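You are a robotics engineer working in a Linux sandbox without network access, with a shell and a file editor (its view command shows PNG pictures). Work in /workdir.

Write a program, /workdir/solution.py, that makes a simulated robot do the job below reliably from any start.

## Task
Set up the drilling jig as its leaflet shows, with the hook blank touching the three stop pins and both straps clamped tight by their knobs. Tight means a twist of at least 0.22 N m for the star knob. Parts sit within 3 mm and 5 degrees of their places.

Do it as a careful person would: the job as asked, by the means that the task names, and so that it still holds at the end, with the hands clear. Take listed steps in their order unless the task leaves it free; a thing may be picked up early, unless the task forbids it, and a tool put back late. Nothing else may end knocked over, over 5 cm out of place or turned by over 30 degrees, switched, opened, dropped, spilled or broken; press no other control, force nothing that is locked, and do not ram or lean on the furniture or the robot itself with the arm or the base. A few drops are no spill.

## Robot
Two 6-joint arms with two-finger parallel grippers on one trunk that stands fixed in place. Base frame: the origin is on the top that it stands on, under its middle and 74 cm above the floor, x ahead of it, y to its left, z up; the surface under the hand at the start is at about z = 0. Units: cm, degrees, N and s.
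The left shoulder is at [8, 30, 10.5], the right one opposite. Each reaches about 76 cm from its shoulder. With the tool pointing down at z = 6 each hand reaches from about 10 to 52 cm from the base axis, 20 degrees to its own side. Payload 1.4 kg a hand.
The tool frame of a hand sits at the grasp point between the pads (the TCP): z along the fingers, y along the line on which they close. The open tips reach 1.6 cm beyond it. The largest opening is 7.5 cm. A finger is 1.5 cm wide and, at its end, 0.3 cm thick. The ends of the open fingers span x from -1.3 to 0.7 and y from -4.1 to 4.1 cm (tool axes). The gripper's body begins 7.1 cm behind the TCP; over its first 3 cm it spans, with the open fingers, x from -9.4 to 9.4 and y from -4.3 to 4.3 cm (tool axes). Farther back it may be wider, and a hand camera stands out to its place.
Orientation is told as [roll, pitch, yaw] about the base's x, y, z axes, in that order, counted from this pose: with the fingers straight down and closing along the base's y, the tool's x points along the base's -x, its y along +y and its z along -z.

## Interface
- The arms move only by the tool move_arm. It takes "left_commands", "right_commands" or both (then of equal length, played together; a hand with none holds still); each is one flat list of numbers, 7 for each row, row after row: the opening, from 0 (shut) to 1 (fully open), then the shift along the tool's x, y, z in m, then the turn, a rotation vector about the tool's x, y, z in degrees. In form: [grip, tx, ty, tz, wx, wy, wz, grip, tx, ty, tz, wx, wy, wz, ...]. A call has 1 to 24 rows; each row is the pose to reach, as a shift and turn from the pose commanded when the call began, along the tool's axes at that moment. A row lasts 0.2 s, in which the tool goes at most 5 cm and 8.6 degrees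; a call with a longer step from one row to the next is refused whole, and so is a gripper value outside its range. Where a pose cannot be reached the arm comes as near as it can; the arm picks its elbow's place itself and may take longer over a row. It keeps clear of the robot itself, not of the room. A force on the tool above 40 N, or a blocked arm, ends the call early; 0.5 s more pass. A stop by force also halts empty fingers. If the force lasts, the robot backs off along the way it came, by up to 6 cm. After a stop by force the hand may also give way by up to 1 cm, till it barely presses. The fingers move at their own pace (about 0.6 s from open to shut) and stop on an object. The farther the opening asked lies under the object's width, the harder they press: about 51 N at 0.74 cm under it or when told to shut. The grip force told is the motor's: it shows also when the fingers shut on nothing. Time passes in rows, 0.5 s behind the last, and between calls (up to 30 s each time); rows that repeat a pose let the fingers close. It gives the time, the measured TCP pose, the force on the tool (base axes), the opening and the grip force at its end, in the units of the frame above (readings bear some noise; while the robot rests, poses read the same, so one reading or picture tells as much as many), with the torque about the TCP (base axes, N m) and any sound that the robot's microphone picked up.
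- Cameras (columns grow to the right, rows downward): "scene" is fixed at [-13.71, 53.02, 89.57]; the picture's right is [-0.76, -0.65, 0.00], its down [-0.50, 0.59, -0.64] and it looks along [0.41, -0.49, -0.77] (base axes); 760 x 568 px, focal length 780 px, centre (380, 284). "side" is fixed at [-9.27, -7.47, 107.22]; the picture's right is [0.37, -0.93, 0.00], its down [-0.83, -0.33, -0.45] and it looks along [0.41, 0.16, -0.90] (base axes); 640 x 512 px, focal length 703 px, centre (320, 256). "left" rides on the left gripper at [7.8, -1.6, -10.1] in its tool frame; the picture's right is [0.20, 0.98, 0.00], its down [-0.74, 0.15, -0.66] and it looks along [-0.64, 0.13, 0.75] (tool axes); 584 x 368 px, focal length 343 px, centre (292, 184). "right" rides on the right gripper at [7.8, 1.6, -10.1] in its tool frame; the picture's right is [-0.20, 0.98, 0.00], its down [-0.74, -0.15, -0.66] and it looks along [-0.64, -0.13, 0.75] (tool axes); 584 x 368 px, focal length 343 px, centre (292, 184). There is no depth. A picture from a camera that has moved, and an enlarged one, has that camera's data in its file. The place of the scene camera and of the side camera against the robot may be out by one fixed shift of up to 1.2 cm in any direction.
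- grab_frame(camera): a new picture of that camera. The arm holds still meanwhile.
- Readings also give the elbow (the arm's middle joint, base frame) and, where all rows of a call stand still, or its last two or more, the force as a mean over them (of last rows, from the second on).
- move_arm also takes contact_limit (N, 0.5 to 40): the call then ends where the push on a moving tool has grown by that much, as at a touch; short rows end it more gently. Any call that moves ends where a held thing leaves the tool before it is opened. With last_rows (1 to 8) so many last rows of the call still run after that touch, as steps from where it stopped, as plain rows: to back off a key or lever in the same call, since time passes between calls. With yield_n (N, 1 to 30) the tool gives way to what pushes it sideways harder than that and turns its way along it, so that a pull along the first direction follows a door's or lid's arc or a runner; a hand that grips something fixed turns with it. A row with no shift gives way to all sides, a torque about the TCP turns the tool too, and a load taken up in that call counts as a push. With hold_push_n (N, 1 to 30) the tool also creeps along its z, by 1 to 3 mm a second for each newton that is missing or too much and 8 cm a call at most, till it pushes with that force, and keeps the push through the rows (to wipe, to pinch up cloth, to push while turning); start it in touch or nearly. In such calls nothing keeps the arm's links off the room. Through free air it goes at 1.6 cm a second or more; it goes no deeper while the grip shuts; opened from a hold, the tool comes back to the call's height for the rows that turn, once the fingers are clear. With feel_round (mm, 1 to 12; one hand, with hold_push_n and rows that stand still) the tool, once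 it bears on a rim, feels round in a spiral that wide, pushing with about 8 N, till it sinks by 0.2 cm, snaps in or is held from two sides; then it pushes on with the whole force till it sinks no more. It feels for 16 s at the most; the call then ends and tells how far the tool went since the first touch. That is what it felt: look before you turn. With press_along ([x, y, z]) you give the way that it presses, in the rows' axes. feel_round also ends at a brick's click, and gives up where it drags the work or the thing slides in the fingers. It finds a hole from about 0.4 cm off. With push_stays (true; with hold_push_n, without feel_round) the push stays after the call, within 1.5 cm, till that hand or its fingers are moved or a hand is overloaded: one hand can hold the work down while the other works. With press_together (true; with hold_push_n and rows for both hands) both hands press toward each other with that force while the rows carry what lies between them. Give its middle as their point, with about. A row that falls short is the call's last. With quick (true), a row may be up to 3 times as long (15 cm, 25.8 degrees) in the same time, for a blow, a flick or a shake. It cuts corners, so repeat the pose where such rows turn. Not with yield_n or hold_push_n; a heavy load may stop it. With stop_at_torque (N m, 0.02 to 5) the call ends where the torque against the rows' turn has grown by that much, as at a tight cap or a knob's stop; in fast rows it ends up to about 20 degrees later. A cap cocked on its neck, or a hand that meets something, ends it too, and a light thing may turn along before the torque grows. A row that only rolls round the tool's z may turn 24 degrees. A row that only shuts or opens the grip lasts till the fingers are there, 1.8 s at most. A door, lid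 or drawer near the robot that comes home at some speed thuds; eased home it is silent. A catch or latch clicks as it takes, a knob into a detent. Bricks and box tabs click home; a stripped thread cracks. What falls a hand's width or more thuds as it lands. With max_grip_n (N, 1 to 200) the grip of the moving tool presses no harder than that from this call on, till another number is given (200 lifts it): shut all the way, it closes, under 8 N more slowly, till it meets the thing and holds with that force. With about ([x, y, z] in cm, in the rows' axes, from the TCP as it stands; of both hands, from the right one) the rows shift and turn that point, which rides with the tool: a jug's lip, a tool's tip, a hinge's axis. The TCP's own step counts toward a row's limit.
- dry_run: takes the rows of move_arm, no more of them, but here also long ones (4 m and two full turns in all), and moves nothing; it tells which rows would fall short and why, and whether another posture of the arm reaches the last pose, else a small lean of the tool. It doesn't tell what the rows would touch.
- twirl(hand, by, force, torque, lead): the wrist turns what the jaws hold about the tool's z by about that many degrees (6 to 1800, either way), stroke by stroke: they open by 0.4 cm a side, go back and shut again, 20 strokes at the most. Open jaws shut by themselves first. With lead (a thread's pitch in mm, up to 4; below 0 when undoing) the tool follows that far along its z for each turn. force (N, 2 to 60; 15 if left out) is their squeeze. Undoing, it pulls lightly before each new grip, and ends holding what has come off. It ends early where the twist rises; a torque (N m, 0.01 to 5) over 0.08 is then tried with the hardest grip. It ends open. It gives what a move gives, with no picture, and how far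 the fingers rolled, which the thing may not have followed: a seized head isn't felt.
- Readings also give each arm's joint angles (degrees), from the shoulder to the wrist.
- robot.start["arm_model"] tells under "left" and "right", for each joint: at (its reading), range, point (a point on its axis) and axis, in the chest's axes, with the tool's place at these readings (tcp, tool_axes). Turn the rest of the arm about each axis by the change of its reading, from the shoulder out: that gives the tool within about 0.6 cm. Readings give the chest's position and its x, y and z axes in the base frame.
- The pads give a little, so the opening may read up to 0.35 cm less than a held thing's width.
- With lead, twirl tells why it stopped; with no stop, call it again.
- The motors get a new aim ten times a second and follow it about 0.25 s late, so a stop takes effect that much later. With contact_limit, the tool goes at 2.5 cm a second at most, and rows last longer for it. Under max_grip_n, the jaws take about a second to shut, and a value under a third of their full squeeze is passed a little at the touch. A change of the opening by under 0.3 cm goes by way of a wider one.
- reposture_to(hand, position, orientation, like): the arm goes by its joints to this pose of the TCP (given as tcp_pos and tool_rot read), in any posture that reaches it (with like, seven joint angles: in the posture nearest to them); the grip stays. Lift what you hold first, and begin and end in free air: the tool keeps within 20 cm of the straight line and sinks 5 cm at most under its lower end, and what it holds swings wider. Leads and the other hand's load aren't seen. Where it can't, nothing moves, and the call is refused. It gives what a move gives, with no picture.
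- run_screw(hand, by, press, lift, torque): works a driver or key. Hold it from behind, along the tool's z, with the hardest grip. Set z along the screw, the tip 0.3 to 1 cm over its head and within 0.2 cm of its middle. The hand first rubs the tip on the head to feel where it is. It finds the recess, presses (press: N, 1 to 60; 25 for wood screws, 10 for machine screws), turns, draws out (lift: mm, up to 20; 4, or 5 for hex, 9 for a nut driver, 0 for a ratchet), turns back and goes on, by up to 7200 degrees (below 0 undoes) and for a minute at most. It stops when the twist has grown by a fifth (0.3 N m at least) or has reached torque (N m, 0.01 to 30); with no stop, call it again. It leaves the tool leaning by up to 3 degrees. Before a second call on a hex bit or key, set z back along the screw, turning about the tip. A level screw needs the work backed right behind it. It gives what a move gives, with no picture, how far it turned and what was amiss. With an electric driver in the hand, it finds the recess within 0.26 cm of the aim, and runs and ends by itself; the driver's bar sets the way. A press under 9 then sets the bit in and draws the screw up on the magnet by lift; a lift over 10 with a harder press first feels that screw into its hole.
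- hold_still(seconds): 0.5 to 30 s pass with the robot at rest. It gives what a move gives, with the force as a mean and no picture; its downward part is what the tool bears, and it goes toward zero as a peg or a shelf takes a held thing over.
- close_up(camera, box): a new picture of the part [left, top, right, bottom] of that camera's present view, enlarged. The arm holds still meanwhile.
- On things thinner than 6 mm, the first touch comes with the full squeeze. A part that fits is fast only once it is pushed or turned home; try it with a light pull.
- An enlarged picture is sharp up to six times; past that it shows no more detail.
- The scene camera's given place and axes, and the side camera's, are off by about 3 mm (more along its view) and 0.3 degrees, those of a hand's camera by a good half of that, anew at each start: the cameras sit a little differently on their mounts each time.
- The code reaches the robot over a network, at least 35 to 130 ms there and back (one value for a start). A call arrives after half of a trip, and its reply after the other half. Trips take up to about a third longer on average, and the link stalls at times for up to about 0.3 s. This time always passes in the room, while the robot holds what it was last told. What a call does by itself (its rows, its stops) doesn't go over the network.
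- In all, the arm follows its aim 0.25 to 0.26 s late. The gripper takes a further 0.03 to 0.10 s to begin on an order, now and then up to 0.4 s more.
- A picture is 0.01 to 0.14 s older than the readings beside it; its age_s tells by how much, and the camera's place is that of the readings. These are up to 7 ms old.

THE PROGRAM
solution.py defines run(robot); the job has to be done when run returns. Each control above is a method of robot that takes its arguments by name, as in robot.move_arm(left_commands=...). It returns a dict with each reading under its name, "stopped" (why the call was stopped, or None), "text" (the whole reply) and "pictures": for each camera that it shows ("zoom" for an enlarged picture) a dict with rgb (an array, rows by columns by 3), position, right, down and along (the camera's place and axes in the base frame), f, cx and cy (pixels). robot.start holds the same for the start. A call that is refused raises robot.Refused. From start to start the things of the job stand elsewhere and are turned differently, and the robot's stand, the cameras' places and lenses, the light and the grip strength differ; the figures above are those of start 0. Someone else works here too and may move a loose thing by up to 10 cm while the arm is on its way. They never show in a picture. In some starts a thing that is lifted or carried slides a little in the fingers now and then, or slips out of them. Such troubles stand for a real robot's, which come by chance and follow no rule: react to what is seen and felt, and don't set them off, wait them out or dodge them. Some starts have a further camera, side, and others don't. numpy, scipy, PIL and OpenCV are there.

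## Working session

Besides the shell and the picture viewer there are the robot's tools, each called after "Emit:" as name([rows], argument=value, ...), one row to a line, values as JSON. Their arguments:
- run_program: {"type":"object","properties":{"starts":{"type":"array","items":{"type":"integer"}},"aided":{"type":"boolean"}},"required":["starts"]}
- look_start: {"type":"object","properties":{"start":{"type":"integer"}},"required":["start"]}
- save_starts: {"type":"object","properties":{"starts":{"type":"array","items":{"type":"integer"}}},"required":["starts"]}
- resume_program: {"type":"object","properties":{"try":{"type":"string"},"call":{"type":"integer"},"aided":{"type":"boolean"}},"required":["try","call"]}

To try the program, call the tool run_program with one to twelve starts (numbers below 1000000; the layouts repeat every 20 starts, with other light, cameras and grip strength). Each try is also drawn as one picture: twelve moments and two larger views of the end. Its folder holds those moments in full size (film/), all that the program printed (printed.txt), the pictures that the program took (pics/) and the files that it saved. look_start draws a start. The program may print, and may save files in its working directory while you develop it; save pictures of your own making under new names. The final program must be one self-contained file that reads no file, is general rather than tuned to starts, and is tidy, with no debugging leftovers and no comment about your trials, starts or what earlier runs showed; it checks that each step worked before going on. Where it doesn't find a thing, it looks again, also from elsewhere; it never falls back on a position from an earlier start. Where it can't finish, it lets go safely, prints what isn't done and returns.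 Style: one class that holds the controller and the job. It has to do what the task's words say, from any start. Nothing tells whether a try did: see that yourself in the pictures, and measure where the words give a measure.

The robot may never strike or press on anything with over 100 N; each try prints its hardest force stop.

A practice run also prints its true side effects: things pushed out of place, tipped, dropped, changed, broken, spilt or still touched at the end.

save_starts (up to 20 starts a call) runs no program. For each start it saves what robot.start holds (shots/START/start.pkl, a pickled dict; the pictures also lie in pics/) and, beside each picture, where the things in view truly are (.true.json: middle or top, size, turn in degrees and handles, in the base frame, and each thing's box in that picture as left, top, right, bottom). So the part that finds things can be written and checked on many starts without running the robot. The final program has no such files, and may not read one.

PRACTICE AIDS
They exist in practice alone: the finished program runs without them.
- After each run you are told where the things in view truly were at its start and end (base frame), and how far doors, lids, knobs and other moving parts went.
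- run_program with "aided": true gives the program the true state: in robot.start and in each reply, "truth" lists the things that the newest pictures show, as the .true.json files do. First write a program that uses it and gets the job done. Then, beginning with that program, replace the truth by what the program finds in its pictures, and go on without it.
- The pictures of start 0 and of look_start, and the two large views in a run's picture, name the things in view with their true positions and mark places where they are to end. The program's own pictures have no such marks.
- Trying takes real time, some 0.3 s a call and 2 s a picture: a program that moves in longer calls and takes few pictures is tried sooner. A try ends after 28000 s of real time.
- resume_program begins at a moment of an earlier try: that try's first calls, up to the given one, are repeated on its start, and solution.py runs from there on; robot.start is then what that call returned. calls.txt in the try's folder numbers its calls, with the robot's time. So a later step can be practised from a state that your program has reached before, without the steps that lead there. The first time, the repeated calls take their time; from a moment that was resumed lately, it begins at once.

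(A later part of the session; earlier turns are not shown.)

```bash
cd /workdir; for s in 9008 3002; do echo == $s; cut -c1-400 runs/022_start$s/brief.txt; done
```

```text
== 9008
122|46|226s >> Trouble: the small bush is not where it was.
278|89|530s    held knob 0.90 d [0.06 -0.01 -0.01 -0.13 2.99 -0.07] w 3.64 true[35.22 -2.90] y60 t1 z9.2 [35.18 -2.88 9.18]
474|116|1019s >> The jig is set up.
pin:l0/1 pin:l0/1 pin:l0/2 bla:l0/0 gap[0.05 0.10 0.13] push push gap[-0.03 -0.05 -0.00] tem:l0/2 gap[-0.03 -0.04 -0.02] sma:r7r0/1 lar:l0/3 blo:r7/1 blo:r0l0/3 str:r0/1 str:r19/3 gap[-0.04 -0.06 0.01] kno:r0/1 screw:True kno:r0l0/5 screw:True screw:True gap[-0.05 -0.05 0.01]
== 3002
199|75|357s    held block 0.77 d [-0.09 0.01 0.47 -0.15 -2.32 -0.00] w 5.05 true[13.84 4.54] y-1 t4 z1.0 [13.96 4.63 1.12]
269|91|490s    held strap 0.82 d [0.09 -0.00 0.14 0.01 1.77 0.07] w 2.12 true[34.94 15.44] y90 t3 z8.1 [34.88 15.40 8.44]
293|98|540s    held knob 0.86 d [0.08 -0.02 0.00 -0.08 3.66 -0.17] w 3.63 true[35.64 1.24] y71 t1 z8.9 [35.69 1.25 8.86]
321|102|623s    ! {'quick': True, 'stop_at_torque': 0.3, 'max_grip_n': 25} ['stops so far: 1, the hardest at 40 N', 'stopped in row 14 (right hand): the force on the tool passed its limit at 40 N (the readings are from after the stop); the commanded pose is now the measured one'] 7.52 3.66
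322|102|624s    ! {} ['stops so far: 1, the hardest at 40 N'] 7.52 3.66
323|102|626s    ! {'quick': True} ['stops so far: 1, the hardest at 40 N'] 7.52 6.15
325|103|629s    ! {'quick': True, 'max_grip_n': 200} ['stops so far: 1, the hardest at 40 N'] 7.52 3.65
326|103|631s    ! {'quick': True, 'max_grip_n': 200} ['stops so far: 1, the hardest at 40 N'] 7.52 3.65
327|103|632s    ! {'quick': True, 'max_grip_n': 200} ['stops so far: 1, the hardest at 40 N'] 7.52 3.65
328|103|634s    ! {'quick': True, 'max_grip_n': 200} ['stops so far: 1, the hardest at 40 N'] 7.52 3.65
329|103|635s    ! {'quick': True, 'max_grip_n': 200} ['stops so far: 1, the hardest at 40 N'] 7.52 3.64
330|103|637s    ! {'quick': True, 'max_grip_n': 200} ['stops so far: 1, the hardest at 40 N'] 7.52 3.64
331|103|638s    ! {'quick': True, 'max_grip_n': 200} ['stops so far: 1, the hardest at 40 N'] 7.52 3.64
332|103|640s    ! {'quick': True, 'max_grip_n': 200} ['stops so far: 1, the hardest at 40 N'] 7.52 3.64
333|103|641s    ! {'quick': True, 'max_grip_n': 200} ['stops so far: 1, the hardest at 40 N'] 7.52 3.64
334|103|643s    ! {'quick': True, 'max_grip_n': 200} ['stops so far: 1, the hardest at 40 N'] 7.52 3.64
335|103|645s    ! {'quick': True, 'max_grip_n': 200} ['stops so far: 1, the hardest at 40 N'] 7.52 3.64
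336|103|646s    ! {'quick': True, 'max_grip_n': 200} ['stops so far: 1, the hardest at 40 N'] 7.52 3.64
337|103|648s    ! {'quick': True, 'max_grip_n': 200} ['stops so far: 1, the hardest at 40 N'] 7.52 3.64
338|103|649s    ! {'quick': True, 'max_grip_n': 200} ['stops so far: 1, the hardest at 40 N'] 7.52 3.64
339|103|650s    ! {} ['stops so far: 1, the hardest at 40 N'] 7.52 3.64
340|103|653s    ! {'quick': True} ['stops so far: 1, the hardest at 40 N'] 7.52 6.24
341|103|661s    ! {'quick': True, 'stop_at_torque': 0.3, 'max_grip_n': 25} ['stops so far: 1, the hardest at 40 N'] 7.52 3.71
342|103|662s    ! {'quick': True, 'stop_at_torque': 0.3, 'max_grip_n': 25} ['stops so far: 1, the hardest at 40 N'] 7.52 3.71
343|103|663s    ! {} ['stops so far: 1, the hardest at 40 N'] 7.52 3.71
344|103|667s    ! {'quick': True} ['stops so far: 1, the hardest at 40 N'] 7.52 6.18
347|104|674s    ! {} ['stops so far: 1, the hardest at 40 N'] 7.52 3.63
348|104|676s    ! {'quick': True} ['stops so far: 1, the hardest at 40 N'] 7.52 6.15
350|105|679s    ! {'quick': True, 'max_grip_n': 200} ['stops so far: 1, the hardest at 40 N'] 7.52 3.64
351|105|681s    ! {'quick': True, 'max_grip_n': 200} ['stops so far: 1, the hardest at 40 N'] 7.52 3.64
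352|105|682s    ! {'quick': True, 'max_grip_n': 200} ['stops so far: 1, the hardest at 40 N'] 7.52 3.64
353|105|684s    ! {'quick': True, 'max_grip_n': 200} ['stops so far: 1, the hardest at 40 N'] 7.52 3.64
354|105|685s    ! {'quick': True, 'max_grip_n': 200} ['stops so far: 1, the hardest at 40 N'] 7.52 3.64
355|105|686s    ! {'quick': True, 'max_grip_n': 200} ['stops so far: 1, the hardest at 40 N'] 7.52 3.64
356|105|688s    ! {'quick': True, 'max_grip_n': 200} ['stops so far: 1, the hardest at 40 N'] 7.52 3.64
357|105|690s    ! {'quick': True, 'max_grip_n': 200} ['stops so far: 1, the hardest at 40 N'] 7.52 3.64
358|105|691s    ! {'quick': True, 'max_grip_n': 200} ['stops so far: 1, the hardest at 40 N'] 7.52 3.64
359|105|693s    ! {'quick': True, 'max_grip_n': 200} ['stops so far: 1, the hardest at 40 N'] 7.52 3.64
360|105|694s    ! {'quick': True, 'max_grip_n': 200} ['stops so far: 1, the hardest at 40 N'] 7.52 3.64
361|105|696s    ! {'quick': True, 'max_grip_n': 200} ['stops so far: 1, the hardest at 40 N'] 7.52 3.64
362|105|698s    ! {'quick': True, 'max_grip_n': 200} ['stops so far: 1, the hardest at 40 N'] 7.52 3.64
363|105|699s    ! {'quick': True, 'max_grip_n': 200} ['stops so far: 1, the hardest at 40 N'] 7.52 3.64
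364|105|700s    ! {} ['stops so far: 1, the hardest at 40 N'] 7.52 3.64
365|105|702s    ! {'quick': True} ['stops so far: 1, the hardest at 40 N'] 7.52 6.23
367|105|708s    ! {} ['stops so far: 1, the hardest at 40 N'] 7.52 3.6
368|105|711s    ! {'quick': True} ['stops so far: 1, the hardest at 40 N'] 7.52 6.17
370|106|714s    ! {'quick': True, 'max_grip_n': 200} ['stops so far: 1, the hardest at 40 N'] 7.52 3.61
371|106|715s    ! {'quick': True, 'max_grip_n': 200} ['stops so far: 1, the hardest at 40 N'] 7.52 3.61
372|106|717s    ! {'quick': True, 'max_grip_n': 200} ['stops so far: 1, the hardest at 40 N'] 7.52 3.61
373|106|718s    ! {'quick': True, 'max_grip_n': 200} ['stops so far: 1, the hardest at 40 N'] 7.52 3.61
374|106|720s    ! {'quick': True, 'max_grip_n': 200} ['stops so far: 1, the hardest at 40 N'] 7.52 3.61
375|106|722s    ! {'quick': True, 'max_grip_n': 200} ['stops so far: 1, the hardest at 40 N'] 7.52 3.61
376|106|723s    ! {'quick': True, 'max_grip_n': 200} ['stops so far: 1, the hardest at 40 N'] 7.52 3.61
377|106|725s    ! {'quick': True, 'max_grip_n': 200} ['stops so far: 1, the hardest at 40 N'] 7.52 3.61
378|106|726s    ! {'quick': True, 'max_grip_n': 200} ['stops so far: 1, the hardest at 40 N'] 7.52 3.61
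379|106|728s    ! {'quick': True, 'max_grip_n': 200} ['stops so far: 1, the hardest at 40 N'] 7.52 3.61
380|106|730s    ! {'quick': True, 'max_grip_n': 200} ['stops so far: 1, the hardest at 40 N'] 7.52 3.61
381|106|732s    ! {'quick': True, 'max_grip_n': 200} ['stops so far: 1, the hardest at 40 N'] 7.52 3.61
382|106|733s    ! {'quick': True, 'max_grip_n': 200} ['stops so far: 1, the hardest at 40 N'] 7.52 3.61
383|106|735s    ! {'quick': True, 'max_grip_n': 200} ['stops so far: 1, the hardest at 40 N'] 7.52 3.61
384|106|736s    ! {} ['stops so far: 1, the hardest at 40 N'] 7.52 3.61
385|106|738s    ! {'quick': True} ['stops so far: 1, the hardest at 40 N'] 7.52 6.16
387|106|745s    ! {} ['stops so far: 1, the hardest at 40 N'] 7.52 3.63
388|106|748s    ! {'quick': True} ['stops so far: 1, the hardest at 40 N'] 7.52 6.24
390|107|750s    ! {'quick': True, 'max_grip_n': 200} ['stops so far: 1, the hardest at 40 N'] 7.52 3.54
391|107|752s    ! {'quick': True, 'max_grip_n': 200} ['stops so far: 1, the hardest at 40 N'] 7.52 3.54
392|107|753s    ! {'quick': True, 'max_grip_n': 200} ['stops so far: 1, the hardest at 40 N'] 7.52 3.54
393|107|755s    ! {'quick': True, 'max_grip_n': 200} ['stops so far: 1, the hardest at 40 N'] 7.52 3.54
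394|107|756s    ! {'quick': True, 'max_grip_n': 200} ['stops so far: 1, the hardest at 40 N'] 7.52 3.54
395|107|758s    ! {'quick': True, 'max_grip_n': 200} ['stops so far: 1, the hardest at 40 N'] 7.52 3.54
396|107|759s    ! {'quick': True, 'max_grip_n': 200} ['stops so far: 1, the hardest at 40 N'] 7.52 3.54
397|107|761s    ! {'quick': True, 'max_grip_n': 200} ['stops so far: 1, the hardest at 40 N'] 7.52 3.54
398|107|762s    ! {'quick': True, 'max_grip_n': 200} ['stops so far: 1, the hardest at 40 N'] 7.52 3.54
399|107|764s    ! {'quick': True, 'max_grip_n': 200} ['stops so far: 1, the hardest at 40 N'] 7.52 3.54
400|107|766s    ! {'quick': True, 'max_grip_n': 200} ['stops so far: 1, the hardest at 40 N'] 7.52 3.54
401|107|767s    ! {'quick': True, 'max_grip_n': 200} ['stops so far: 1, the hardest at 40 N'] 7.52 3.54
402|107|769s    ! {'quick': True, 'max_grip_n': 200} ['stops so far: 1, the hardest at 40 N'] 7.52 3.54
403|107|771s    ! {'quick': True, 'max_grip_n': 200} ['stops so far: 1, the hardest at 40 N'] 7.52 3.54
404|107|772s    ! {} ['stops so far: 1, the hardest at 40 N'] 7.52 3.54
405|107|774s    ! {'quick': True} ['stops so far: 1, the hardest at 40 N'] 7.52 6.17
407|108|777s    ! {'quick': True, 'max_grip_n': 200} ['stops so far: 1, the hardest at 40 N'] 7.52 3.61
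408|108|778s    ! {'quick': True, 'max_grip_n': 200} ['stops so far: 1, the hardest at 40 N'] 7.52 3.61
409|108|780s    ! {'quick': True, 'max_grip_n': 200} ['stops so far: 1, the hardest at 40 N'] 7.52 3.61
410|108|781s    ! {'quick': True, 'max_grip_n': 200} ['stops so far: 1, the hardest at 40 N'] 7.52 3.61
411|108|783s    ! {'quick': True, 'max_grip_n': 200} ['stops so far: 1, the hardest at 40 N'] 7.52 3.61
412|108|784s    ! {'quick': True, 'max_grip_n': 200} ['stops so far: 1, the hardest at 40 N'] 7.52 3.61
413|108|786s    ! {'quick': True, 'max_grip_n': 200} ['stops so far: 1, the hardest at 40 N'] 7.52 3.61
414|108|787s    ! {'quick': True, 'max_grip_n': 200} ['stops so far: 1, the hardest at 40 N'] 7.52 3.61
415|108|789s    ! {'quick': True, 'max_grip_n': 200} ['stops so far: 1, the hardest at 40 N'] 7.52 3.61
416|108|791s    ! {'quick': True, 'max_grip_n': 200} ['stops so far: 1, the hardest at 40 N'] 7.52 3.61
417|108|792s    ! {'quick': True, 'max_grip_n': 200} ['stops so far: 1, the hardest at 40 N'] 7.52 3.61
418|108|794s    ! {'quick': True, 'max_grip_n': 200} ['stops so far: 1, the hardest at 40 N'] 7.52 3.61
419|108|796s    ! {'quick': True, 'max_grip_n': 200} ['stops so far: 1, the hardest at 40 N'] 7.52 3.61
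420|108|797s    ! {'quick': True, 'max_grip_n': 200} ['stops so far: 1, the hardest at 40 N'] 7.52 3.61
421|108|798s    ! {} ['stops so far: 1, the hardest at 40 N'] 7.52 3.61
422|108|800s    ! {'quick': True} ['stops so far: 1, the hardest at 40 N'] 7.52 6.2
423|108|802s    ! {'quick': True, 'max_grip_n': 200} ['stops so far: 1, the hardest at 40 N'] 7.52 3.68
424|108|804s    ! {'quick': True, 'max_grip_n': 200} ['stops so far: 1, the hardest at 40 N'] 7.52 3.68
425|108|806s    ! {'quick': True, 'max_grip_n': 200} ['stops so far: 1, the hardest at 40 N'] 7.52 3.68
426|108|807s    ! {'quick': True, 'max_grip_n': 200} ['stops so far: 1, the hardest at 40 N'] 7.52 3.68
427|108|809s    ! {'quick': True, 'max_grip_n': 200} ['stops so far: 1, the hardest at 40 N'] 7.52 3.68
428|108|810s    ! {'quick': True, 'max_grip_n': 200} ['stops so far: 1, the hardest at 40 N'] 7.52 3.68
429|108|812s    ! {'quick': True, 'max_grip_n': 200} ['stops so far: 1, the hardest at 40 N'] 7.52 3.68
430|108|814s    ! {'quick': True, 'max_grip_n': 200} ['stops so far: 1, the hardest at 40 N'] 7.52 3.68
431|108|815s    ! {'quick': True, 'max_grip_n': 200} ['stops so far: 1, the hardest at 40 N'] 7.52 3.68
432|108|817s    ! {'quick': True, 'max_grip_n': 200} ['stops so far: 1, the hardest at 40 N'] 7.52 3.68
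433|108|819s    ! {'quick': True, 'max_grip_n': 200} ['stops so far: 1, the hardest at 40 N'] 7.52 3.68
434|108|820s    ! {'quick': True, 'max_grip_n': 200} ['stops so far: 1, the hardest at 40 N'] 7.52 3.68
435|108|822s    ! {'quick': True, 'max_grip_n': 200} ['stops so far: 1, the hardest at 40 N'] 7.52 3.68
436|108|824s    ! {'quick': True, 'max_grip_n': 200} ['stops so far: 1, the hardest at 40 N'] 7.52 3.68
437|108|824s    ! {} ['stops so far: 1, the hardest at 40 N'] 7.52 3.68
438|108|827s    ! {'quick': True} ['stops so far: 1, the hardest at 40 N'] 7.52 6.25
439|108|828s    ! {'quick': True, 'max_grip_n': 200} ['stops so far: 1, the hardest at 40 N'] 7.52 3.67
440|108|830s    ! {'quick': True, 'max_grip_n': 200} ['stops so far: 1, the hardest at 40 N'] 7.52 3.67
441|108|831s    ! {'quick': True, 'max_grip_n': 200} ['stops so far: 1, the hardest at 40 N'] 7.52 3.67
442|108|833s    ! {'quick': True, 'max_grip_n': 200} ['stops so far: 1, the hardest at 40 N'] 7.52 3.67
443|108|834s    ! {'quick': True, 'max_grip_n': 200} ['stops so far: 1, the hardest at 40 N'] 7.52 3.67
444|108|836s    ! {'quick': True, 'max_grip_n': 200} ['stops so far: 1, the hardest at 40 N'] 7.52 3.67
445|108|838s    ! {'quick': True, 'max_grip_n': 200} ['stops so far: 1, the hardest at 40 N'] 7.52 3.67
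446|108|839s    ! {'quick': True, 'max_grip_n': 200} ['stops so far: 1, the hardest at 40 N'] 7.52 3.67
447|108|841s    ! {'quick': True, 'max_grip_n': 200} ['stops so far: 1, the hardest at 40 N'] 7.52 3.67
448|108|843s    ! {'quick': True, 'max_grip_n': 200} ['stops so far: 1, the hardest at 40 N'] 7.52 3.67
449|108|844s    ! {'quick': True, 'max_grip_n': 200} ['stops so far: 1, the hardest at 40 N'] 7.52 3.67
450|108|846s    ! {'quick': True, 'max_grip_n': 200} ['stops so far: 1, the hardest at 40 N'] 7.52 3.67
451|108|848s    ! {'quick': True, 'max_grip_n': 200} ['stops so far: 1, the hardest at 40 N'] 7.52 3.67
452|108|849s    ! {'quick': True, 'max_grip_n': 200} ['stops so far: 1, the hardest at 40 N'] 7.52 3.64
453|108|850s    ! {} ['stops so far: 1, the hardest at 40 N'] 7.52 3.64
454|108|852s    ! {'quick': True} ['stops so far: 1, the hardest at 40 N'] 7.52 6.22
456|109|855s    ! {'quick': True, 'max_grip_n': 200} ['stops so far: 1, the hardest at 40 N'] 7.52 3.58
457|109|856s    ! {'quick': True, 'max_grip_n': 200} ['stops so far: 1, the hardest at 40 N'] 7.52 3.58
458|109|858s    ! {'quick': True, 'max_grip_n': 200} ['stops so far: 1, the hardest at 40 N'] 7.52 3.58
459|109|859s    ! {'quick': True, 'max_grip_n': 200} ['stops so far: 1, the hardest at 40 N'] 7.52 3.58
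460|109|861s    ! {'quick': True, 'max_grip_n': 200} ['stops so far: 1, the hardest at 40 N'] 7.52 3.58
461|109|862s    ! {'quick': True, 'max_grip_n': 200} ['stops so far: 1, the hardest at 40 N'] 7.52 3.58
462|109|864s    ! {'quick': True, 'max_grip_n': 200} ['stops so far: 1, the hardest at 40 N'] 7.52 3.58
463|109|865s    ! {'quick': True, 'max_grip_n': 200} ['stops so far: 1, the hardest at 40 N'] 7.52 3.58
464|109|866s    ! {'quick': True, 'max_grip_n': 200} ['stops so far: 1, the hardest at 40 N'] 7.52 3.58
465|109|868s    ! {'quick': True, 'max_grip_n': 200} ['stops so far: 1, the hardest at 40 N'] 7.52 3.58
466|109|870s    ! {'quick': True, 'max_grip_n': 200} ['stops so far: 1, the hardest at 40 N'] 7.52 3.58
467|109|871s    ! {'quick': True, 'max_grip_n': 200} ['stops so far: 1, the hardest at 40 N'] 7.52 3.58
468|109|872s    ! {'quick': True, 'max_grip_n': 200} ['stops so far: 1, the hardest at 40 N'] 7.52 3.58
469|109|874s    ! {'quick': True, 'max_grip_n': 200} ['stops so far: 1, the hardest at 40 N'] 7.52 3.58
470|109|875s    ! {} ['stops so far: 1, the hardest at 40 N'] 7.52 3.58
471|109|877s    ! {'quick': True} ['stops so far: 1, the hardest at 40 N'] 7.52 6.16
472|109|879s    ! {'quick': True, 'max_grip_n': 200} ['stops so far: 1, the hardest at 40 N'] 7.52 3.62
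473|109|880s    ! {'quick': True, 'max_grip_n': 200} ['stops so far: 1, the hardest at 40 N'] 7.52 3.62
474|109|882s    ! {'quick': True, 'max_grip_n': 200} ['stops so far: 1, the hardest at 40 N'] 7.52 3.62
475|109|883s    ! {'quick': True, 'max_grip_n': 200} ['stops so far: 1, the hardest at 40 N'] 7.52 3.62
476|109|885s    ! {'quick': True, 'max_grip_n': 200} ['stops so far: 1, the hardest at 40 N'] 7.52 3.62
477|109|886s    ! {'quick': True, 'max_grip_n': 200} ['stops so far: 1, the hardest at 40 N'] 7.52 3.62
478|109|888s    ! {'quick': True, 'max_grip_n': 200} ['stops so far: 1, the hardest at 40 N'] 7.52 3.62
479|109|890s    ! {'quick': True, 'max_grip_n': 200} ['stops so far: 1, the hardest at 40 N'] 7.52 3.62
480|109|891s    ! {'quick': True, 'max_grip_n': 200} ['stops so far: 1, the hardest at 40 N'] 7.52 3.58
481|109|893s    ! {'quick': True, 'max_grip_n': 200} ['stops so far: 1, the hardest at 40 N'] 7.52 3.58
482|109|895s    ! {'quick': True, 'max_grip_n': 200} ['stops so far: 1, the hardest at 40 N'] 7.52 3.58
483|109|896s    ! {'quick': True, 'max_grip_n': 200} ['stops so far: 1, the hardest at 40 N'] 7.52 3.58
484|109|898s    ! {'quick': True, 'max_grip_n': 200} ['stops so far: 1, the hardest at 40 N'] 7.52 3.58
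485|109|900s    ! {'quick': True, 'max_grip_n': 200} ['stops so far: 1, the hardest at 40 N'] 7.52 3.58
486|109|900s    ! {} ['stops so far: 1, the hardest at 40 N'] 7.52 3.58
487|109|903s    ! {'quick': True} ['stops so far: 1, the hardest at 40 N'] 7.52 6.22
488|109|904s    ! {'quick': True, 'max_grip_n': 200} ['stops so far: 1, the hardest at 40 N'] 7.52 3.65
489|109|906s    ! {'quick': True, 'max_grip_n': 200} ['stops so far: 1, the hardest at 40 N'] 7.52 3.65
490|109|907s    ! {'quick': True, 'max_grip_n': 200} ['stops so far: 1, the hardest at 40 N'] 7.52 3.65
491|109|909s    ! {'quick': True, 'max_grip_n': 200} ['stops so far: 1, the hardest at 40 N'] 7.52 3.65
492|109|910s    ! {'quick': True, 'max_grip_n': 200} ['stops so far: 1, the hardest at 40 N'] 7.52 3.65
493|109|912s    ! {'quick': True, 'max_grip_n': 200} ['stops so far: 1, the hardest at 40 N'] 7.52 3.65
494|109|913s    ! {'quick': True, 'max_grip_n': 200} ['stops so far: 1, the hardest at 40 N'] 7.52 3.65
495|109|915s    ! {'quick': True, 'max_grip_n': 200} ['stops so far: 1, the hardest at 40 N'] 7.52 3.65
496|109|916s    ! {'quick': True, 'max_grip_n': 200} ['stops so far: 1, the hardest at 40 N'] 7.52 3.65
497|109|918s    ! {'quick': True, 'max_grip_n': 200} ['stops so far: 1, the hardest at 40 N'] 7.52 3.65
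498|109|920s    ! {'quick': True, 'max_grip_n': 200} ['stops so far: 1, the hardest at 40 N'] 7.52 3.65
499|109|921s    ! {'quick': True, 'max_grip_n': 200} ['stops so far: 1, the hardest at 40 N'] 7.52 3.65
500|109|923s    ! {'quick': True, 'max_grip_n': 200} ['stops so far: 1, the hardest at 40 N'] 7.52 3.65
501|109|924s    ! {'quick': True, 'max_grip_n': 200} ['stops so far: 1, the hardest at 40 N'] 7.52 3.65
502|109|925s    ! {} ['stops so far: 1, the hardest at 40 N'] 7.52 3.65
503|109|928s    ! {'quick': True} ['stops so far: 1, the hardest at 40 N'] 7.52 6.23
505|110|930s    ! {'quick': True, 'max_grip_n': 200} ['stops so far: 1, the hardest at 40 N'] 7.52 3.63
506|110|931s    ! {'quick': True, 'max_grip_n': 200} ['stops so far: 1, the hardest at 40 N'] 7.52 3.63
507|110|933s    ! {'quick': True, 'max_grip_n': 200} ['stops so far: 1, the hardest at 40 N'] 7.52 3.63
508|110|935s    ! {'quick': True, 'max_grip_n': 200} ['stops so far: 1, the hardest at 40 N'] 7.52 3.68
509|110|936s    ! {'quick': True, 'max_grip_n': 200} ['stops so far: 1, the hardest at 40 N'] 7.52 3.68
510|110|938s    ! {'quick': True, 'max_grip_n': 200} ['stops so far: 1, the hardest at 40 N'] 7.52 3.68
511|110|940s    ! {'quick': True, 'max_grip_n': 200} ['stops so far: 1, the hardest at 40 N'] 7.52 3.68
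512|110|942s    ! {'quick': True, 'max_grip_n': 200} ['stops so far: 1, the hardest at 40 N'] 7.52 3.68
513|110|944s    ! {'quick': True, 'max_grip_n': 200} ['stops so far: 1, the hardest at 40 N'] 7.52 3.68
514|110|945s    ! {'quick': True, 'max_grip_n': 200} ['stops so far: 1, the hardest at 40 N'] 7.52 3.65
515|110|946s    ! {} ['stops so far: 1, the hardest at 40 N'] 7.52 3.65
516|110|948s    ! {} ['stops so far: 1, the hardest at 40 N'] 7.52 6.15
518|111|956s    ! {} ['stops so far: 1, the hardest at 40 N'] 7.52 5.34
519|111|957s    ! {} ['stops so far: 1, the hardest at 40 N'] 7.52 5.34
521|112|960s    ! {} ['stops so far: 1, the hardest at 40 N'] 7.52 5.34
523|113|962s    ! {} ['stops so far: 1, the hardest at 40 N'] 7.52 5.34
524|113|962s    ! {} ['stops so far: 1, the hardest at 40 N'] 7.52 5.34
525|113|964s    ! {'max_grip_n': 200} ['stops so far: 1, the hardest at 40 N'] 7.52 3.66
526|113|966s    ! {} ['stops so far: 1, the hardest at 40 N'] 7.52 3.66
528|114|972s    ! {} ['stops so far: 1, the hardest at 40 N'] 7.52 3.66
530|115|974s    ! {} ['stops so far: 1, the hardest at 40 N'] 7.52 3.66
531|115|975s    ! {} ['stops so far: 1, the hardest at 40 N'] 7.52 3.66
532|115|976s    ! {} ['stops so far: 1, the hardest at 40 N'] 7.52 3.66
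533|115|978s    ! {} ['stops so far: 1, the hardest at 40 N'] 7.52 5.16
535|116|984s    ! {} ['stops so far: 1, the hardest at 40 N'] 7.52 5.16
536|116|986s    ! {} ['stops so far: 1, the hardest at 40 N'] 7.52 5.16
537|116|992s    ! {} ['stops so far: 1, the hardest at 40 N'] 5.42 5.16
538|116|995s    ! {} ['stops so far: 1, the hardest at 40 N'] 5.42 5.16
540|117|997s    ! {} ['stops so far: 1, the hardest at 40 N'] 5.42 5.16
542|118|1000s    ! {'max_grip_n': 200} ['stops so far: 1, the hardest at 40 N'] 3.64 5.16
543|118|1001s    ! {} ['stops so far: 1, the hardest at 40 N'] 3.64 5.16
545|119|1008s    ! {} ['stops so far: 1, the hardest at 40 N'] 3.64 5.16
546|119|1010s    ! {} ['stops so far: 1, the hardest at 40 N'] 3.64 5.16
548|120|1013s    ! {} ['stops so far: 1, the hardest at 40 N'] 3.64 5.16
549|120|1015s    ! {} ['stops so far: 1, the hardest at 40 N'] 3.64 5.16
550|120|1016s    ! {} ['stops so far: 1, the hardest at 40 N'] 3.64 5.16
551|120|1022s    ! {'quick': True, 'stop_at_torque': 0.3, 'max_grip_n': 25} ['stops so far: 1, the hardest at 40 N'] 3.68 5.16
552|120|1024s    ! {'quick': True, 'stop_at_torque': 0.3, 'max_grip_n': 25} ['stops so far: 1, the hardest at 40 N'] 3.68 5.16
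553|120|1025s    ! {} ['stops so far: 1, the hardest at 40 N'] 3.68 5.16
554|120|1028s    ! {} ['stops so far: 1, the hardest at 40 N'] 5.17 5.16
556|121|1035s    ! {} ['stops so far: 1, the hardest at 40 N'] 6.2 5.16
557|121|1040s    ! {} ['stops so far: 1, the hardest at 40 N'] 6.2 5.16
558|121|1041s    ! {} ['stops so far: 1, the hardest at 40 N'] 6.2 5.16
560|122|1044s    ! {} ['stops so far: 1, the hardest at 40 N'] 6.2 5.16
561|122|1051s    ! {'quick': True, 'stop_at_torque': 0.3, 'max_grip_n': 25} ['stops so far: 1, the hardest at 40 N'] 3.61 5.16
562|122|1052s    ! {'quick': True, 'stop_at_torque': 0.3, 'max_grip_n': 25} ['stops so far: 1, the hardest at 40 N'] 3.63 5.16
563|122|1053s    ! {} ['stops so far: 1, the hardest at 40 N'] 3.63 5.16
564|122|1057s    ! {'quick': True} ['stops so far: 1, the hardest at 40 N'] 6.25 5.16
565|122|1064s    ! {'quick': True, 'stop_at_torque': 0.3, 'max_grip_n': 25} ['stops so far: 1, the hardest at 40 N'] 3.65 5.16
566|122|1066s    ! {'quick': True, 'stop_at_torque': 0.3, 'max_grip_n': 25} ['stops so far: 1, the hardest at 40 N'] 3.65 5.16
567|122|1066s    ! {} ['stops so far: 1, the hardest at 40 N'] 3.65 5.16
568|122|1070s    ! {'quick': True} ['stops so far: 1, the hardest at 40 N'] 6.24 5.16
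569|122|1077s    ! {'quick': True, 'stop_at_torque': 0.3, 'max_grip_n': 25} ['stops so far: 1, the hardest at 40 N'] 3.68 5.16
570|122|1078s    ! {'quick': True, 'stop_at_torque': 0.3, 'max_grip_n': 25} ['stops so far: 1, the hardest at 40 N'] 3.68 5.16
571|122|1079s    ! {} ['stops so far: 1, the hardest at 40 N'] 3.68 5.16
572|122|1083s    ! {'quick': True} ['stops so far: 1, the hardest at 40 N'] 6.19 5.16
574|123|1091s    ! {'quick': True, 'stop_at_torque': 0.3, 'max_grip_n': 25} ['stops so far: 1, the hardest at 40 N'] 3.67 5.16
575|123|1092s    ! {'quick': True, 'stop_at_torque': 0.3, 'max_grip_n': 25} ['stops so far: 1, the hardest at 40 N'] 3.67 5.16
576|123|1093s    ! {} ['stops so far: 1, the hardest at 40 N'] 3.67 5.16
577|123|1097s    ! {'quick': True} ['stops so far: 1, the hardest at 40 N'] 6.23 5.16
578|123|1104s    ! {'quick': True, 'stop_at_torque': 0.3, 'max_grip_n': 25} ['stops so far: 1, the hardest at 40 N'] 3.64 5.16
579|123|1106s    ! {'quick': True, 'stop_at_torque': 0.3, 'max_grip_n': 25} ['stops so far: 1, the hardest at 40 N'] 3.64 5.16
580|123|1106s    ! {} ['stops so far: 1, the hardest at 40 N'] 3.64 5.16
581|123|1110s    ! {'quick': True} ['stops so far: 1, the hardest at 40 N'] 6.23 5.16
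582|123|1117s    ! {'quick': True, 'stop_at_torque': 0.3, 'max_grip_n': 25} ['stops so far: 1, the hardest at 40 N'] 3.69 5.16
583|123|1118s    ! {'quick': True, 'stop_at_torque': 0.3, 'max_grip_n': 25} ['stops so far: 1, the hardest at 40 N'] 3.69 5.16
584|123|1119s    ! {} ['stops so far: 1, the hardest at 40 N'] 3.69 5.16
585|123|1123s    ! {'quick': True} ['stops so far: 1, the hardest at 40 N'] 6.2 5.16
587|124|1131s    ! {'quick': True, 'stop_at_torque': 0.3, 'max_grip_n': 25} ['stops so far: 1, the hardest at 40 N'] 3.62 5.16
588|124|1132s    ! {'quick': True, 'stop_at_torque': 0.3, 'max_grip_n': 25} ['stops so far: 1, the hardest at 40 N'] 3.61 5.16
589|124|1133s    ! {} ['stops so far: 1, the hardest at 40 N'] 3.61 5.16
590|124|1137s    ! {'quick': True} ['stops so far: 1, the hardest at 40 N'] 6.25 5.16
591|124|1144s    ! {'quick': True, 'stop_at_torque': 0.3, 'max_grip_n': 25} ['stops so far: 1, the hardest at 40 N'] 3.68 5.16
592|124|1145s    ! {'quick': True, 'stop_at_torque': 0.3, 'max_grip_n': 25} ['stops so far: 1, the hardest at 40 N'] 3.68 5.16
593|124|1146s    ! {} ['stops so far: 1, the hardest at 40 N'] 3.68 5.16
594|124|1150s    ! {'quick': True} ['stops so far: 1, the hardest at 40 N'] 6.18 5.16
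596|124|1156s    ! {} ['stops so far: 1, the hardest at 40 N'] 3.69 5.16
597|124|1159s    ! {'quick': True} ['stops so far: 1, the hardest at 40 N'] 6.19 5.16
599|125|1162s    ! {'quick': True, 'max_grip_n': 200} ['stops so far: 1, the hardest at 40 N'] 3.64 5.16
600|125|1163s    ! {'quick': True, 'max_grip_n': 200} ['stops so far: 1, the hardest at 40 N'] 3.64 5.16
601|125|1165s    ! {'quick': True, 'max_grip_n': 200} ['stops so far: 1, the hardest at 40 N'] 3.64 5.16
602|125|1167s    ! {'quick': True, 'max_grip_n': 200} ['stops so far: 1, the hardest at 40 N'] 3.64 5.16
603|125|1168s    ! {} ['stops so far: 1, the hardest at 40 N'] 3.64 5.16
604|125|1170s    ! {} ['stops so far: 1, the hardest at 40 N'] 6.25 5.16
606|126|1174s    ! {} ['stops so far: 1, the hardest at 40 N'] 6.25 5.16
608|127|1177s    ! {} ['stops so far: 1, the hardest at 40 N'] 6.25 5.16
609|127|1178s    ! {'quick': True, 'max_grip_n': 200} ['stops so far: 1, the hardest at 40 N'] 3.57 5.16
610|127|1179s    ! {} ['stops so far: 1, the hardest at 40 N'] 3.57 5.16
611|127|1182s    ! {} ['stops so far: 1, the hardest at 40 N'] 6.2 5.16
613|128|1188s    ! {} ['stops so far: 1, the hardest at 40 N'] 7.5 5.16
614|128|1191s    ! {} ['stops so far: 1, the hardest at 40 N'] 7.5 5.16
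616|129|1197s    ! {} ['stops so far: 1, the hardest at 40 N'] 7.5 5.16
618|130|1203s    ! {} ['stops so far: 1, the hardest at 40 N'] 7.5 5.16
618|130|1203s >> The jig is set up.
pin:l0/2 pin:l0/2 pin:l0/1 bla:l0/0 gap[-0.03 -0.04 0.00] tem:l0/1 gap[-0.04 -0.04 -0.01] sma:l0/6 lar:l0/1 blo:r7/11 blo:r0l0/1 str:r0/5 str:l25/1 gap[-0.01 -0.03 0.02] kno:r0/4 screw:True kno:r0l0/2 screw:True screw:True gap[-0.01 -0.04 0.01]
```

```bash
cd /workdir && grep -v "stops so far" runs/022_start3002/trace.txt | awk -F'|' '$1>=290 && $1<=520' | grep -v "turn" | cut -c1-200 | head -50; echo; grep " turn " runs/022_start3002/trace.txt | awk -F'|' '$1>=290 && $1<=520' | awk 'NR<=16 || NR%7==0' | cut -c1-150
```

```text
290|97|530s    look r sure 0.74/31 c1 d [0.03 0.07 0.02 0.04 -0.08 0.11] 0.1s
290|97|530s    held knob 0.78 d [0.06 -0.03 0.00 0.25 0.53 -0.27] w 3.63 true[37.94 -27.06] y-90 t1 z4.4 [37.98 -27.08 4.40]
293|98|540s    look r sure 0.65/977 c8 d [0.09 -0.22 0.10 0.09 -0.36 -0.14] 0.8s
293|98|540s    held knob 0.86 d [0.08 -0.02 0.00 -0.08 3.66 -0.17] w 3.63 true[35.64 1.24] y71 t1 z8.9 [35.69 1.25 8.86]
294|98|544s      peck aim [0.00 0.00 0.40] at [-0.05 0.09 0.43 0.58 -0.31 0.06] F [2.3 4.5 3.1]
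295|98|546s      peck aim [0.03 -0.08 0.41] at [-0.10 -0.02 0.33 0.23 -0.08 0.07] F [1.7 4.  5.3]
296|98|548s      peck aim [0.09 -0.09 0.40] at [-0.03 0.03 0.29 0.53 -0.15 0.25] F [0.7 3.4 5.9]
297|98|551s      peck aim [0.14 -0.10 0.37] at [0.13 -0.00 -0.08 0.11 -0.03 -0.12] F [2.5 3.3 4.9]
298|98|552s      lowered knob [0.15 0.04 -0.00 0.05 -0.22 0.00] F [2.6 4.  4.7]
303|99|565s    look r sure 0.62/825 c12 d [-0.02 0.07 0.18 0.47 0.00 0.29] knob 0.76/106 [-0.07 0.07 0.14 -1.11 0.12 0.85] 0.7s
303|99|565s RESULT knob r0 pecks 4 [-0.07 0.07 0.03] tilt 1.1 0.76 true[35.44 1.74] y-148 t0 z7.0
307|100|580s    look r sure 0.62/1119 c12 d [0.02 -0.12 0.09 0.04 -0.22 -0.03] knob 0.78/98 [-0.01 0.01 -0.41 -0.97 -1.98 0.95] 0.9s
313|100|602s    ! {'quick': True, 'stop_at_torque': 0.3, 'max_grip_n': 25} ['stopped in row 15 (right hand): the torque grew by the amount asked; the commanded pose is now the measured one'] 7.52 3.61
316|101|606s    look r sure 0.59/1022 c5 d [-0.09 -0.06 -0.02 -0.12 -0.03 -0.13] knob 0.81/112 [-0.01 0.03 -0.07 -0.37 -0.56 -1.01] 0.9s
317|101|613s    ! {'quick': True, 'stop_at_torque': 0.3, 'max_grip_n': 25} ['stopped in row 15 (right hand): the torque grew by the amount asked; the commanded pose is now the measured one'] 7.52 3.6
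320|102|616s    look r sure 0.59/1011 c6 d [-0.06 -0.08 -0.04 -0.08 0.03 -0.14] knob 0.68/115 [-0.00 -0.03 0.07 1.09 -0.25 0.58] 0.6s
324|103|626s    look r sure 0.60/1028 c24 d [-0.10 -0.02 -0.02 -0.06 0.05 -0.09] knob 0.81/113 [0.00 0.10 -0.16 -2.94 -2.64 -1.51] 0.7s
345|104|667s    look r sure 0.60/1007 c10 d [-0.13 0.01 -0.05 -0.09 0.06 0.11] knob 0.79/114 [-0.02 0.02 -0.16 -1.83 -1.59 -0.50] 0.6s
349|105|676s    look r sure 0.60/1017 c12 d [-0.01 -0.06 -0.02 -0.04 0.09 -0.06] knob 0.79/110 [-0.04 -0.06 -0.02 1.24 -2.44 0.40] 0.9s
369|106|711s    look r sure 0.60/1027 c29 d [-0.15 -0.01 -0.00 -0.00 0.03 0.09] knob 0.81/111 [-0.04 0.06 -0.11 -2.58 -3.64 3.63] 0.8s
389|107|748s    look r sure 0.60/1021 c16 d [-0.08 -0.01 -0.01 -0.01 0.08 -0.03] knob 0.86/105 [-0.04 0.01 -0.13 -1.54 -3.20 0.29] 0.6s
406|108|774s    look r sure 0.59/1005 c7 d [-0.01 -0.03 -0.04 -0.09 0.00 -0.13] knob 0.79/102 [-0.05 -0.03 -0.08 0.04 -1.82 0.45] 0.6s
455|109|852s    look r sure 0.61/1009 c8 d [-0.03 -0.04 -0.04 -0.08 0.03 -0.10] knob 0.88/101 [0.03 0.05 -0.07 -1.76 -0.91 -1.73] 0.6s
504|110|928s    look r sure 0.61/1007 c12 d [-0.07 0.01 -0.02 -0.07 -0.02 0.02] knob 0.82/102 [-0.02 0.02 -0.11 -1.74 -2.35 0.30] 0.6s
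517|111|948s    look r sure 0.65/1170 c26 d [0.21 -0.07 -0.02 -0.11 -0.35 -0.25] knob 0.85/99 [0.16 0.00 -0.07 -0.38 2.33 1.86] 0.7s
517|111|948s SCREW True [35.35 1.96 5.82] true[35.44 1.74] y19 t0 z6.3
517|111|948s == knob
517|111|948s   plan knob right lean 0 VIA [14.00 0.00 0.00] cost 2.1 [29.14 -26.98 2.00] 0.9s
520|112|957s    look r sure 0.63/155 c7 d [0.03 0.14 0.07 0.17 -0.17 0.27] knob 0.76/90 [0.05 -0.08 -0.01 -0.00 0.37 -0.30] 0.3s

300|98|562s     turn 160 -60 False w 3.67 F [5.2 5.4 1.2] T [-0.14 -0.04  0.03] lag 0.5 z 7.06
310|100|592s     turn 160 -60 False w 3.64 F [-0.9 -0.9  0.1] T [ 0.08 -0.2   0.07] lag 0.5 z 6.72
313|100|602s     turn 160 -60 True w 3.61 F [-1.5 -1.3  0.1] T [-0.11 -0.03 -0.05] lag 0.0 z 6.72
317|101|613s     turn 160 -60 True w 3.6 F [-0.3 -0.5  0.7] T [ 0.15 -0.18 -0.02] lag 0.0 z 6.65
321|102|623s     turn 160 -60 True w 3.66 F [-3.7 -4.6  1.6] T [ 0.93 -0.94 -0.09] lag 0.0 z 6.73
325|103|629s     turn 160 154 False w 3.65 F [-1.7 -5.3  0. ] T [ 0.27 -0.24  0.07] lag 0.7 z 6.57
326|103|631s     turn 154 148 False w 3.65 F [-6.5 -8.9 -1. ] T [ 0.46 -0.31  0.07] lag 0.5 z 6.57
327|103|632s     turn 148 142 False w 3.65 F [-2.3 -5.2  0.4] T [0.09 0.   0.07] lag 0.5 z 6.57
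328|103|634s     turn 142 136 False w 3.65 F [-4.4 -9.5  0.8] T [ 0.42 -0.01  0.1 ] lag 0.7 z 6.57
329|103|635s     turn 136 130 False w 3.64 F [-1.9 -4.7  0.2] T [0.   0.18 0.07] lag 0.8 z 6.57
330|103|637s     turn 130 124 False w 3.64 F [-4.6 -7.4  0.4] T [ 0.3  -0.28  0.06] lag 0.3 z 6.57
331|103|638s     turn 124 118 False w 3.64 F [-3.9 -6.2  0.5] T [ 0.11 -0.13  0.08] lag 0.8 z 6.57
332|103|640s     turn 118 112 False w 3.64 F [0.  0.  1.4] T [-0.07  0.17  0.03] lag 0.6 z 6.57
333|103|641s     turn 112 106 False w 3.64 F [1.8 2.4 2.3] T [-0.07  0.06  0.03] lag 0.8 z 6.57
334|103|643s     turn 106 100 False w 3.64 F [-0.7 -0.9  1.4] T [-0.04  0.1   0.06] lag 0.7 z 6.57
335|103|645s     turn 100 94 False w 3.64 F [0.9 0.  0.3] T [ 0.03 -0.08  0.07] lag 0.8 z 6.57
346|104|673s     turn 160 -60 True w 3.63 F [0.8 0.9 2.1] T [ 0.55 -0.55 -0.07] lag 0.0 z 6.41
356|105|688s     turn 124 118 False w 3.64 F [-0.9 -0.9  0.3] T [ 0.17 -0.2   0.1 ] lag 0.3 z 6.39
363|105|699s     turn 82 76 False w 3.64 F [-3.2 -4.6  0.6] T [0.06 0.14 0.11] lag 0.9 z 6.39
375|106|722s     turn 130 124 False w 3.61 F [-1.6 -0.1  0.7] T [-0.51  0.58 -0.01] lag 1.5 z 6.29
382|106|733s     turn 88 82 False w 3.61 F [-0.3 -2.4  0.1] T [-0.23  0.56  0.06] lag 1.4 z 6.29
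394|107|756s     turn 136 130 False w 3.54 F [-5.4 -8.8 -0.1] T [ 0.46 -0.39  0.08] lag 0.8 z 6.16
401|107|767s     turn 94 88 False w 3.54 F [-1.3 -0.2  2.7] T [ 0.   -0.02  0.08] lag 1.1 z 6.16
411|108|783s     turn 136 130 False w 3.61 F [-1.5 -1.5  0.3] T [-0.08  0.17  0.02] lag 0.6 z 6.08
418|108|794s     turn 94 88 False w 3.61 F [-4.7 -6.6  0.1] T [0.09 0.16 0.11] lag 1.2 z 6.08
427|108|809s     turn 136 130 False w 3.68 F [-1.1 -2.1 -0.4] T [-0.4   0.43  0.04] lag 1.5 z 6.08
434|108|820s     turn 94 88 False w 3.68 F [-2.1 -4.  -0.6] T [-0.25  0.29  0.08] lag 1.3 z 6.08
443|108|834s     turn 136 130 False w 3.67 F [-1.2 -3.8  0.3] T [-0.14  0.26  0.06] lag 0.7 z 6.08
450|108|846s     turn 94 88 False w 3.67 F [1.5 2.7 2.1] T [ 0.21 -0.23  0.11] lag 0.9 z 6.08
460|109|861s     turn 136 130 False w 3.58 F [-4.5 -6.5 -0.8] T [ 0.4  -0.19  0.11] lag 0.4 z 6.01
467|109|871s     turn 94 88 False w 3.58 F [1.5 2.7 2.3] T [-0.08 -0.05  0.06] lag 0.6 z 6.01
476|109|885s     turn 136 130 False w 3.62 F [-4.2 -6.6  0.7] T [ 0.39 -0.09  0.1 ] lag -0.0 z 6.01
483|109|896s     turn 94 88 False w 3.58 F [-2.1 -3.8  1.3] T [-0.13  0.22  0.11] lag 1.2 z 6.01
492|109|910s     turn 136 130 False w 3.65 F [-5.5 -7.9 -0.8] T [ 0.24 -0.17  0.05] lag 0.5 z 6.01
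499|109|921s     turn 94 88 False w 3.65 F [-3.8 -4.5  0. ] T [ 0.24 -0.25  0.12] lag 0.7 z 6.01
509|110|936s     turn 136 130 False w 3.68 F [-2.  -4.2  0.7] T [ 0.8  -0.72  0.42] lag 1.6 z 5.90
```

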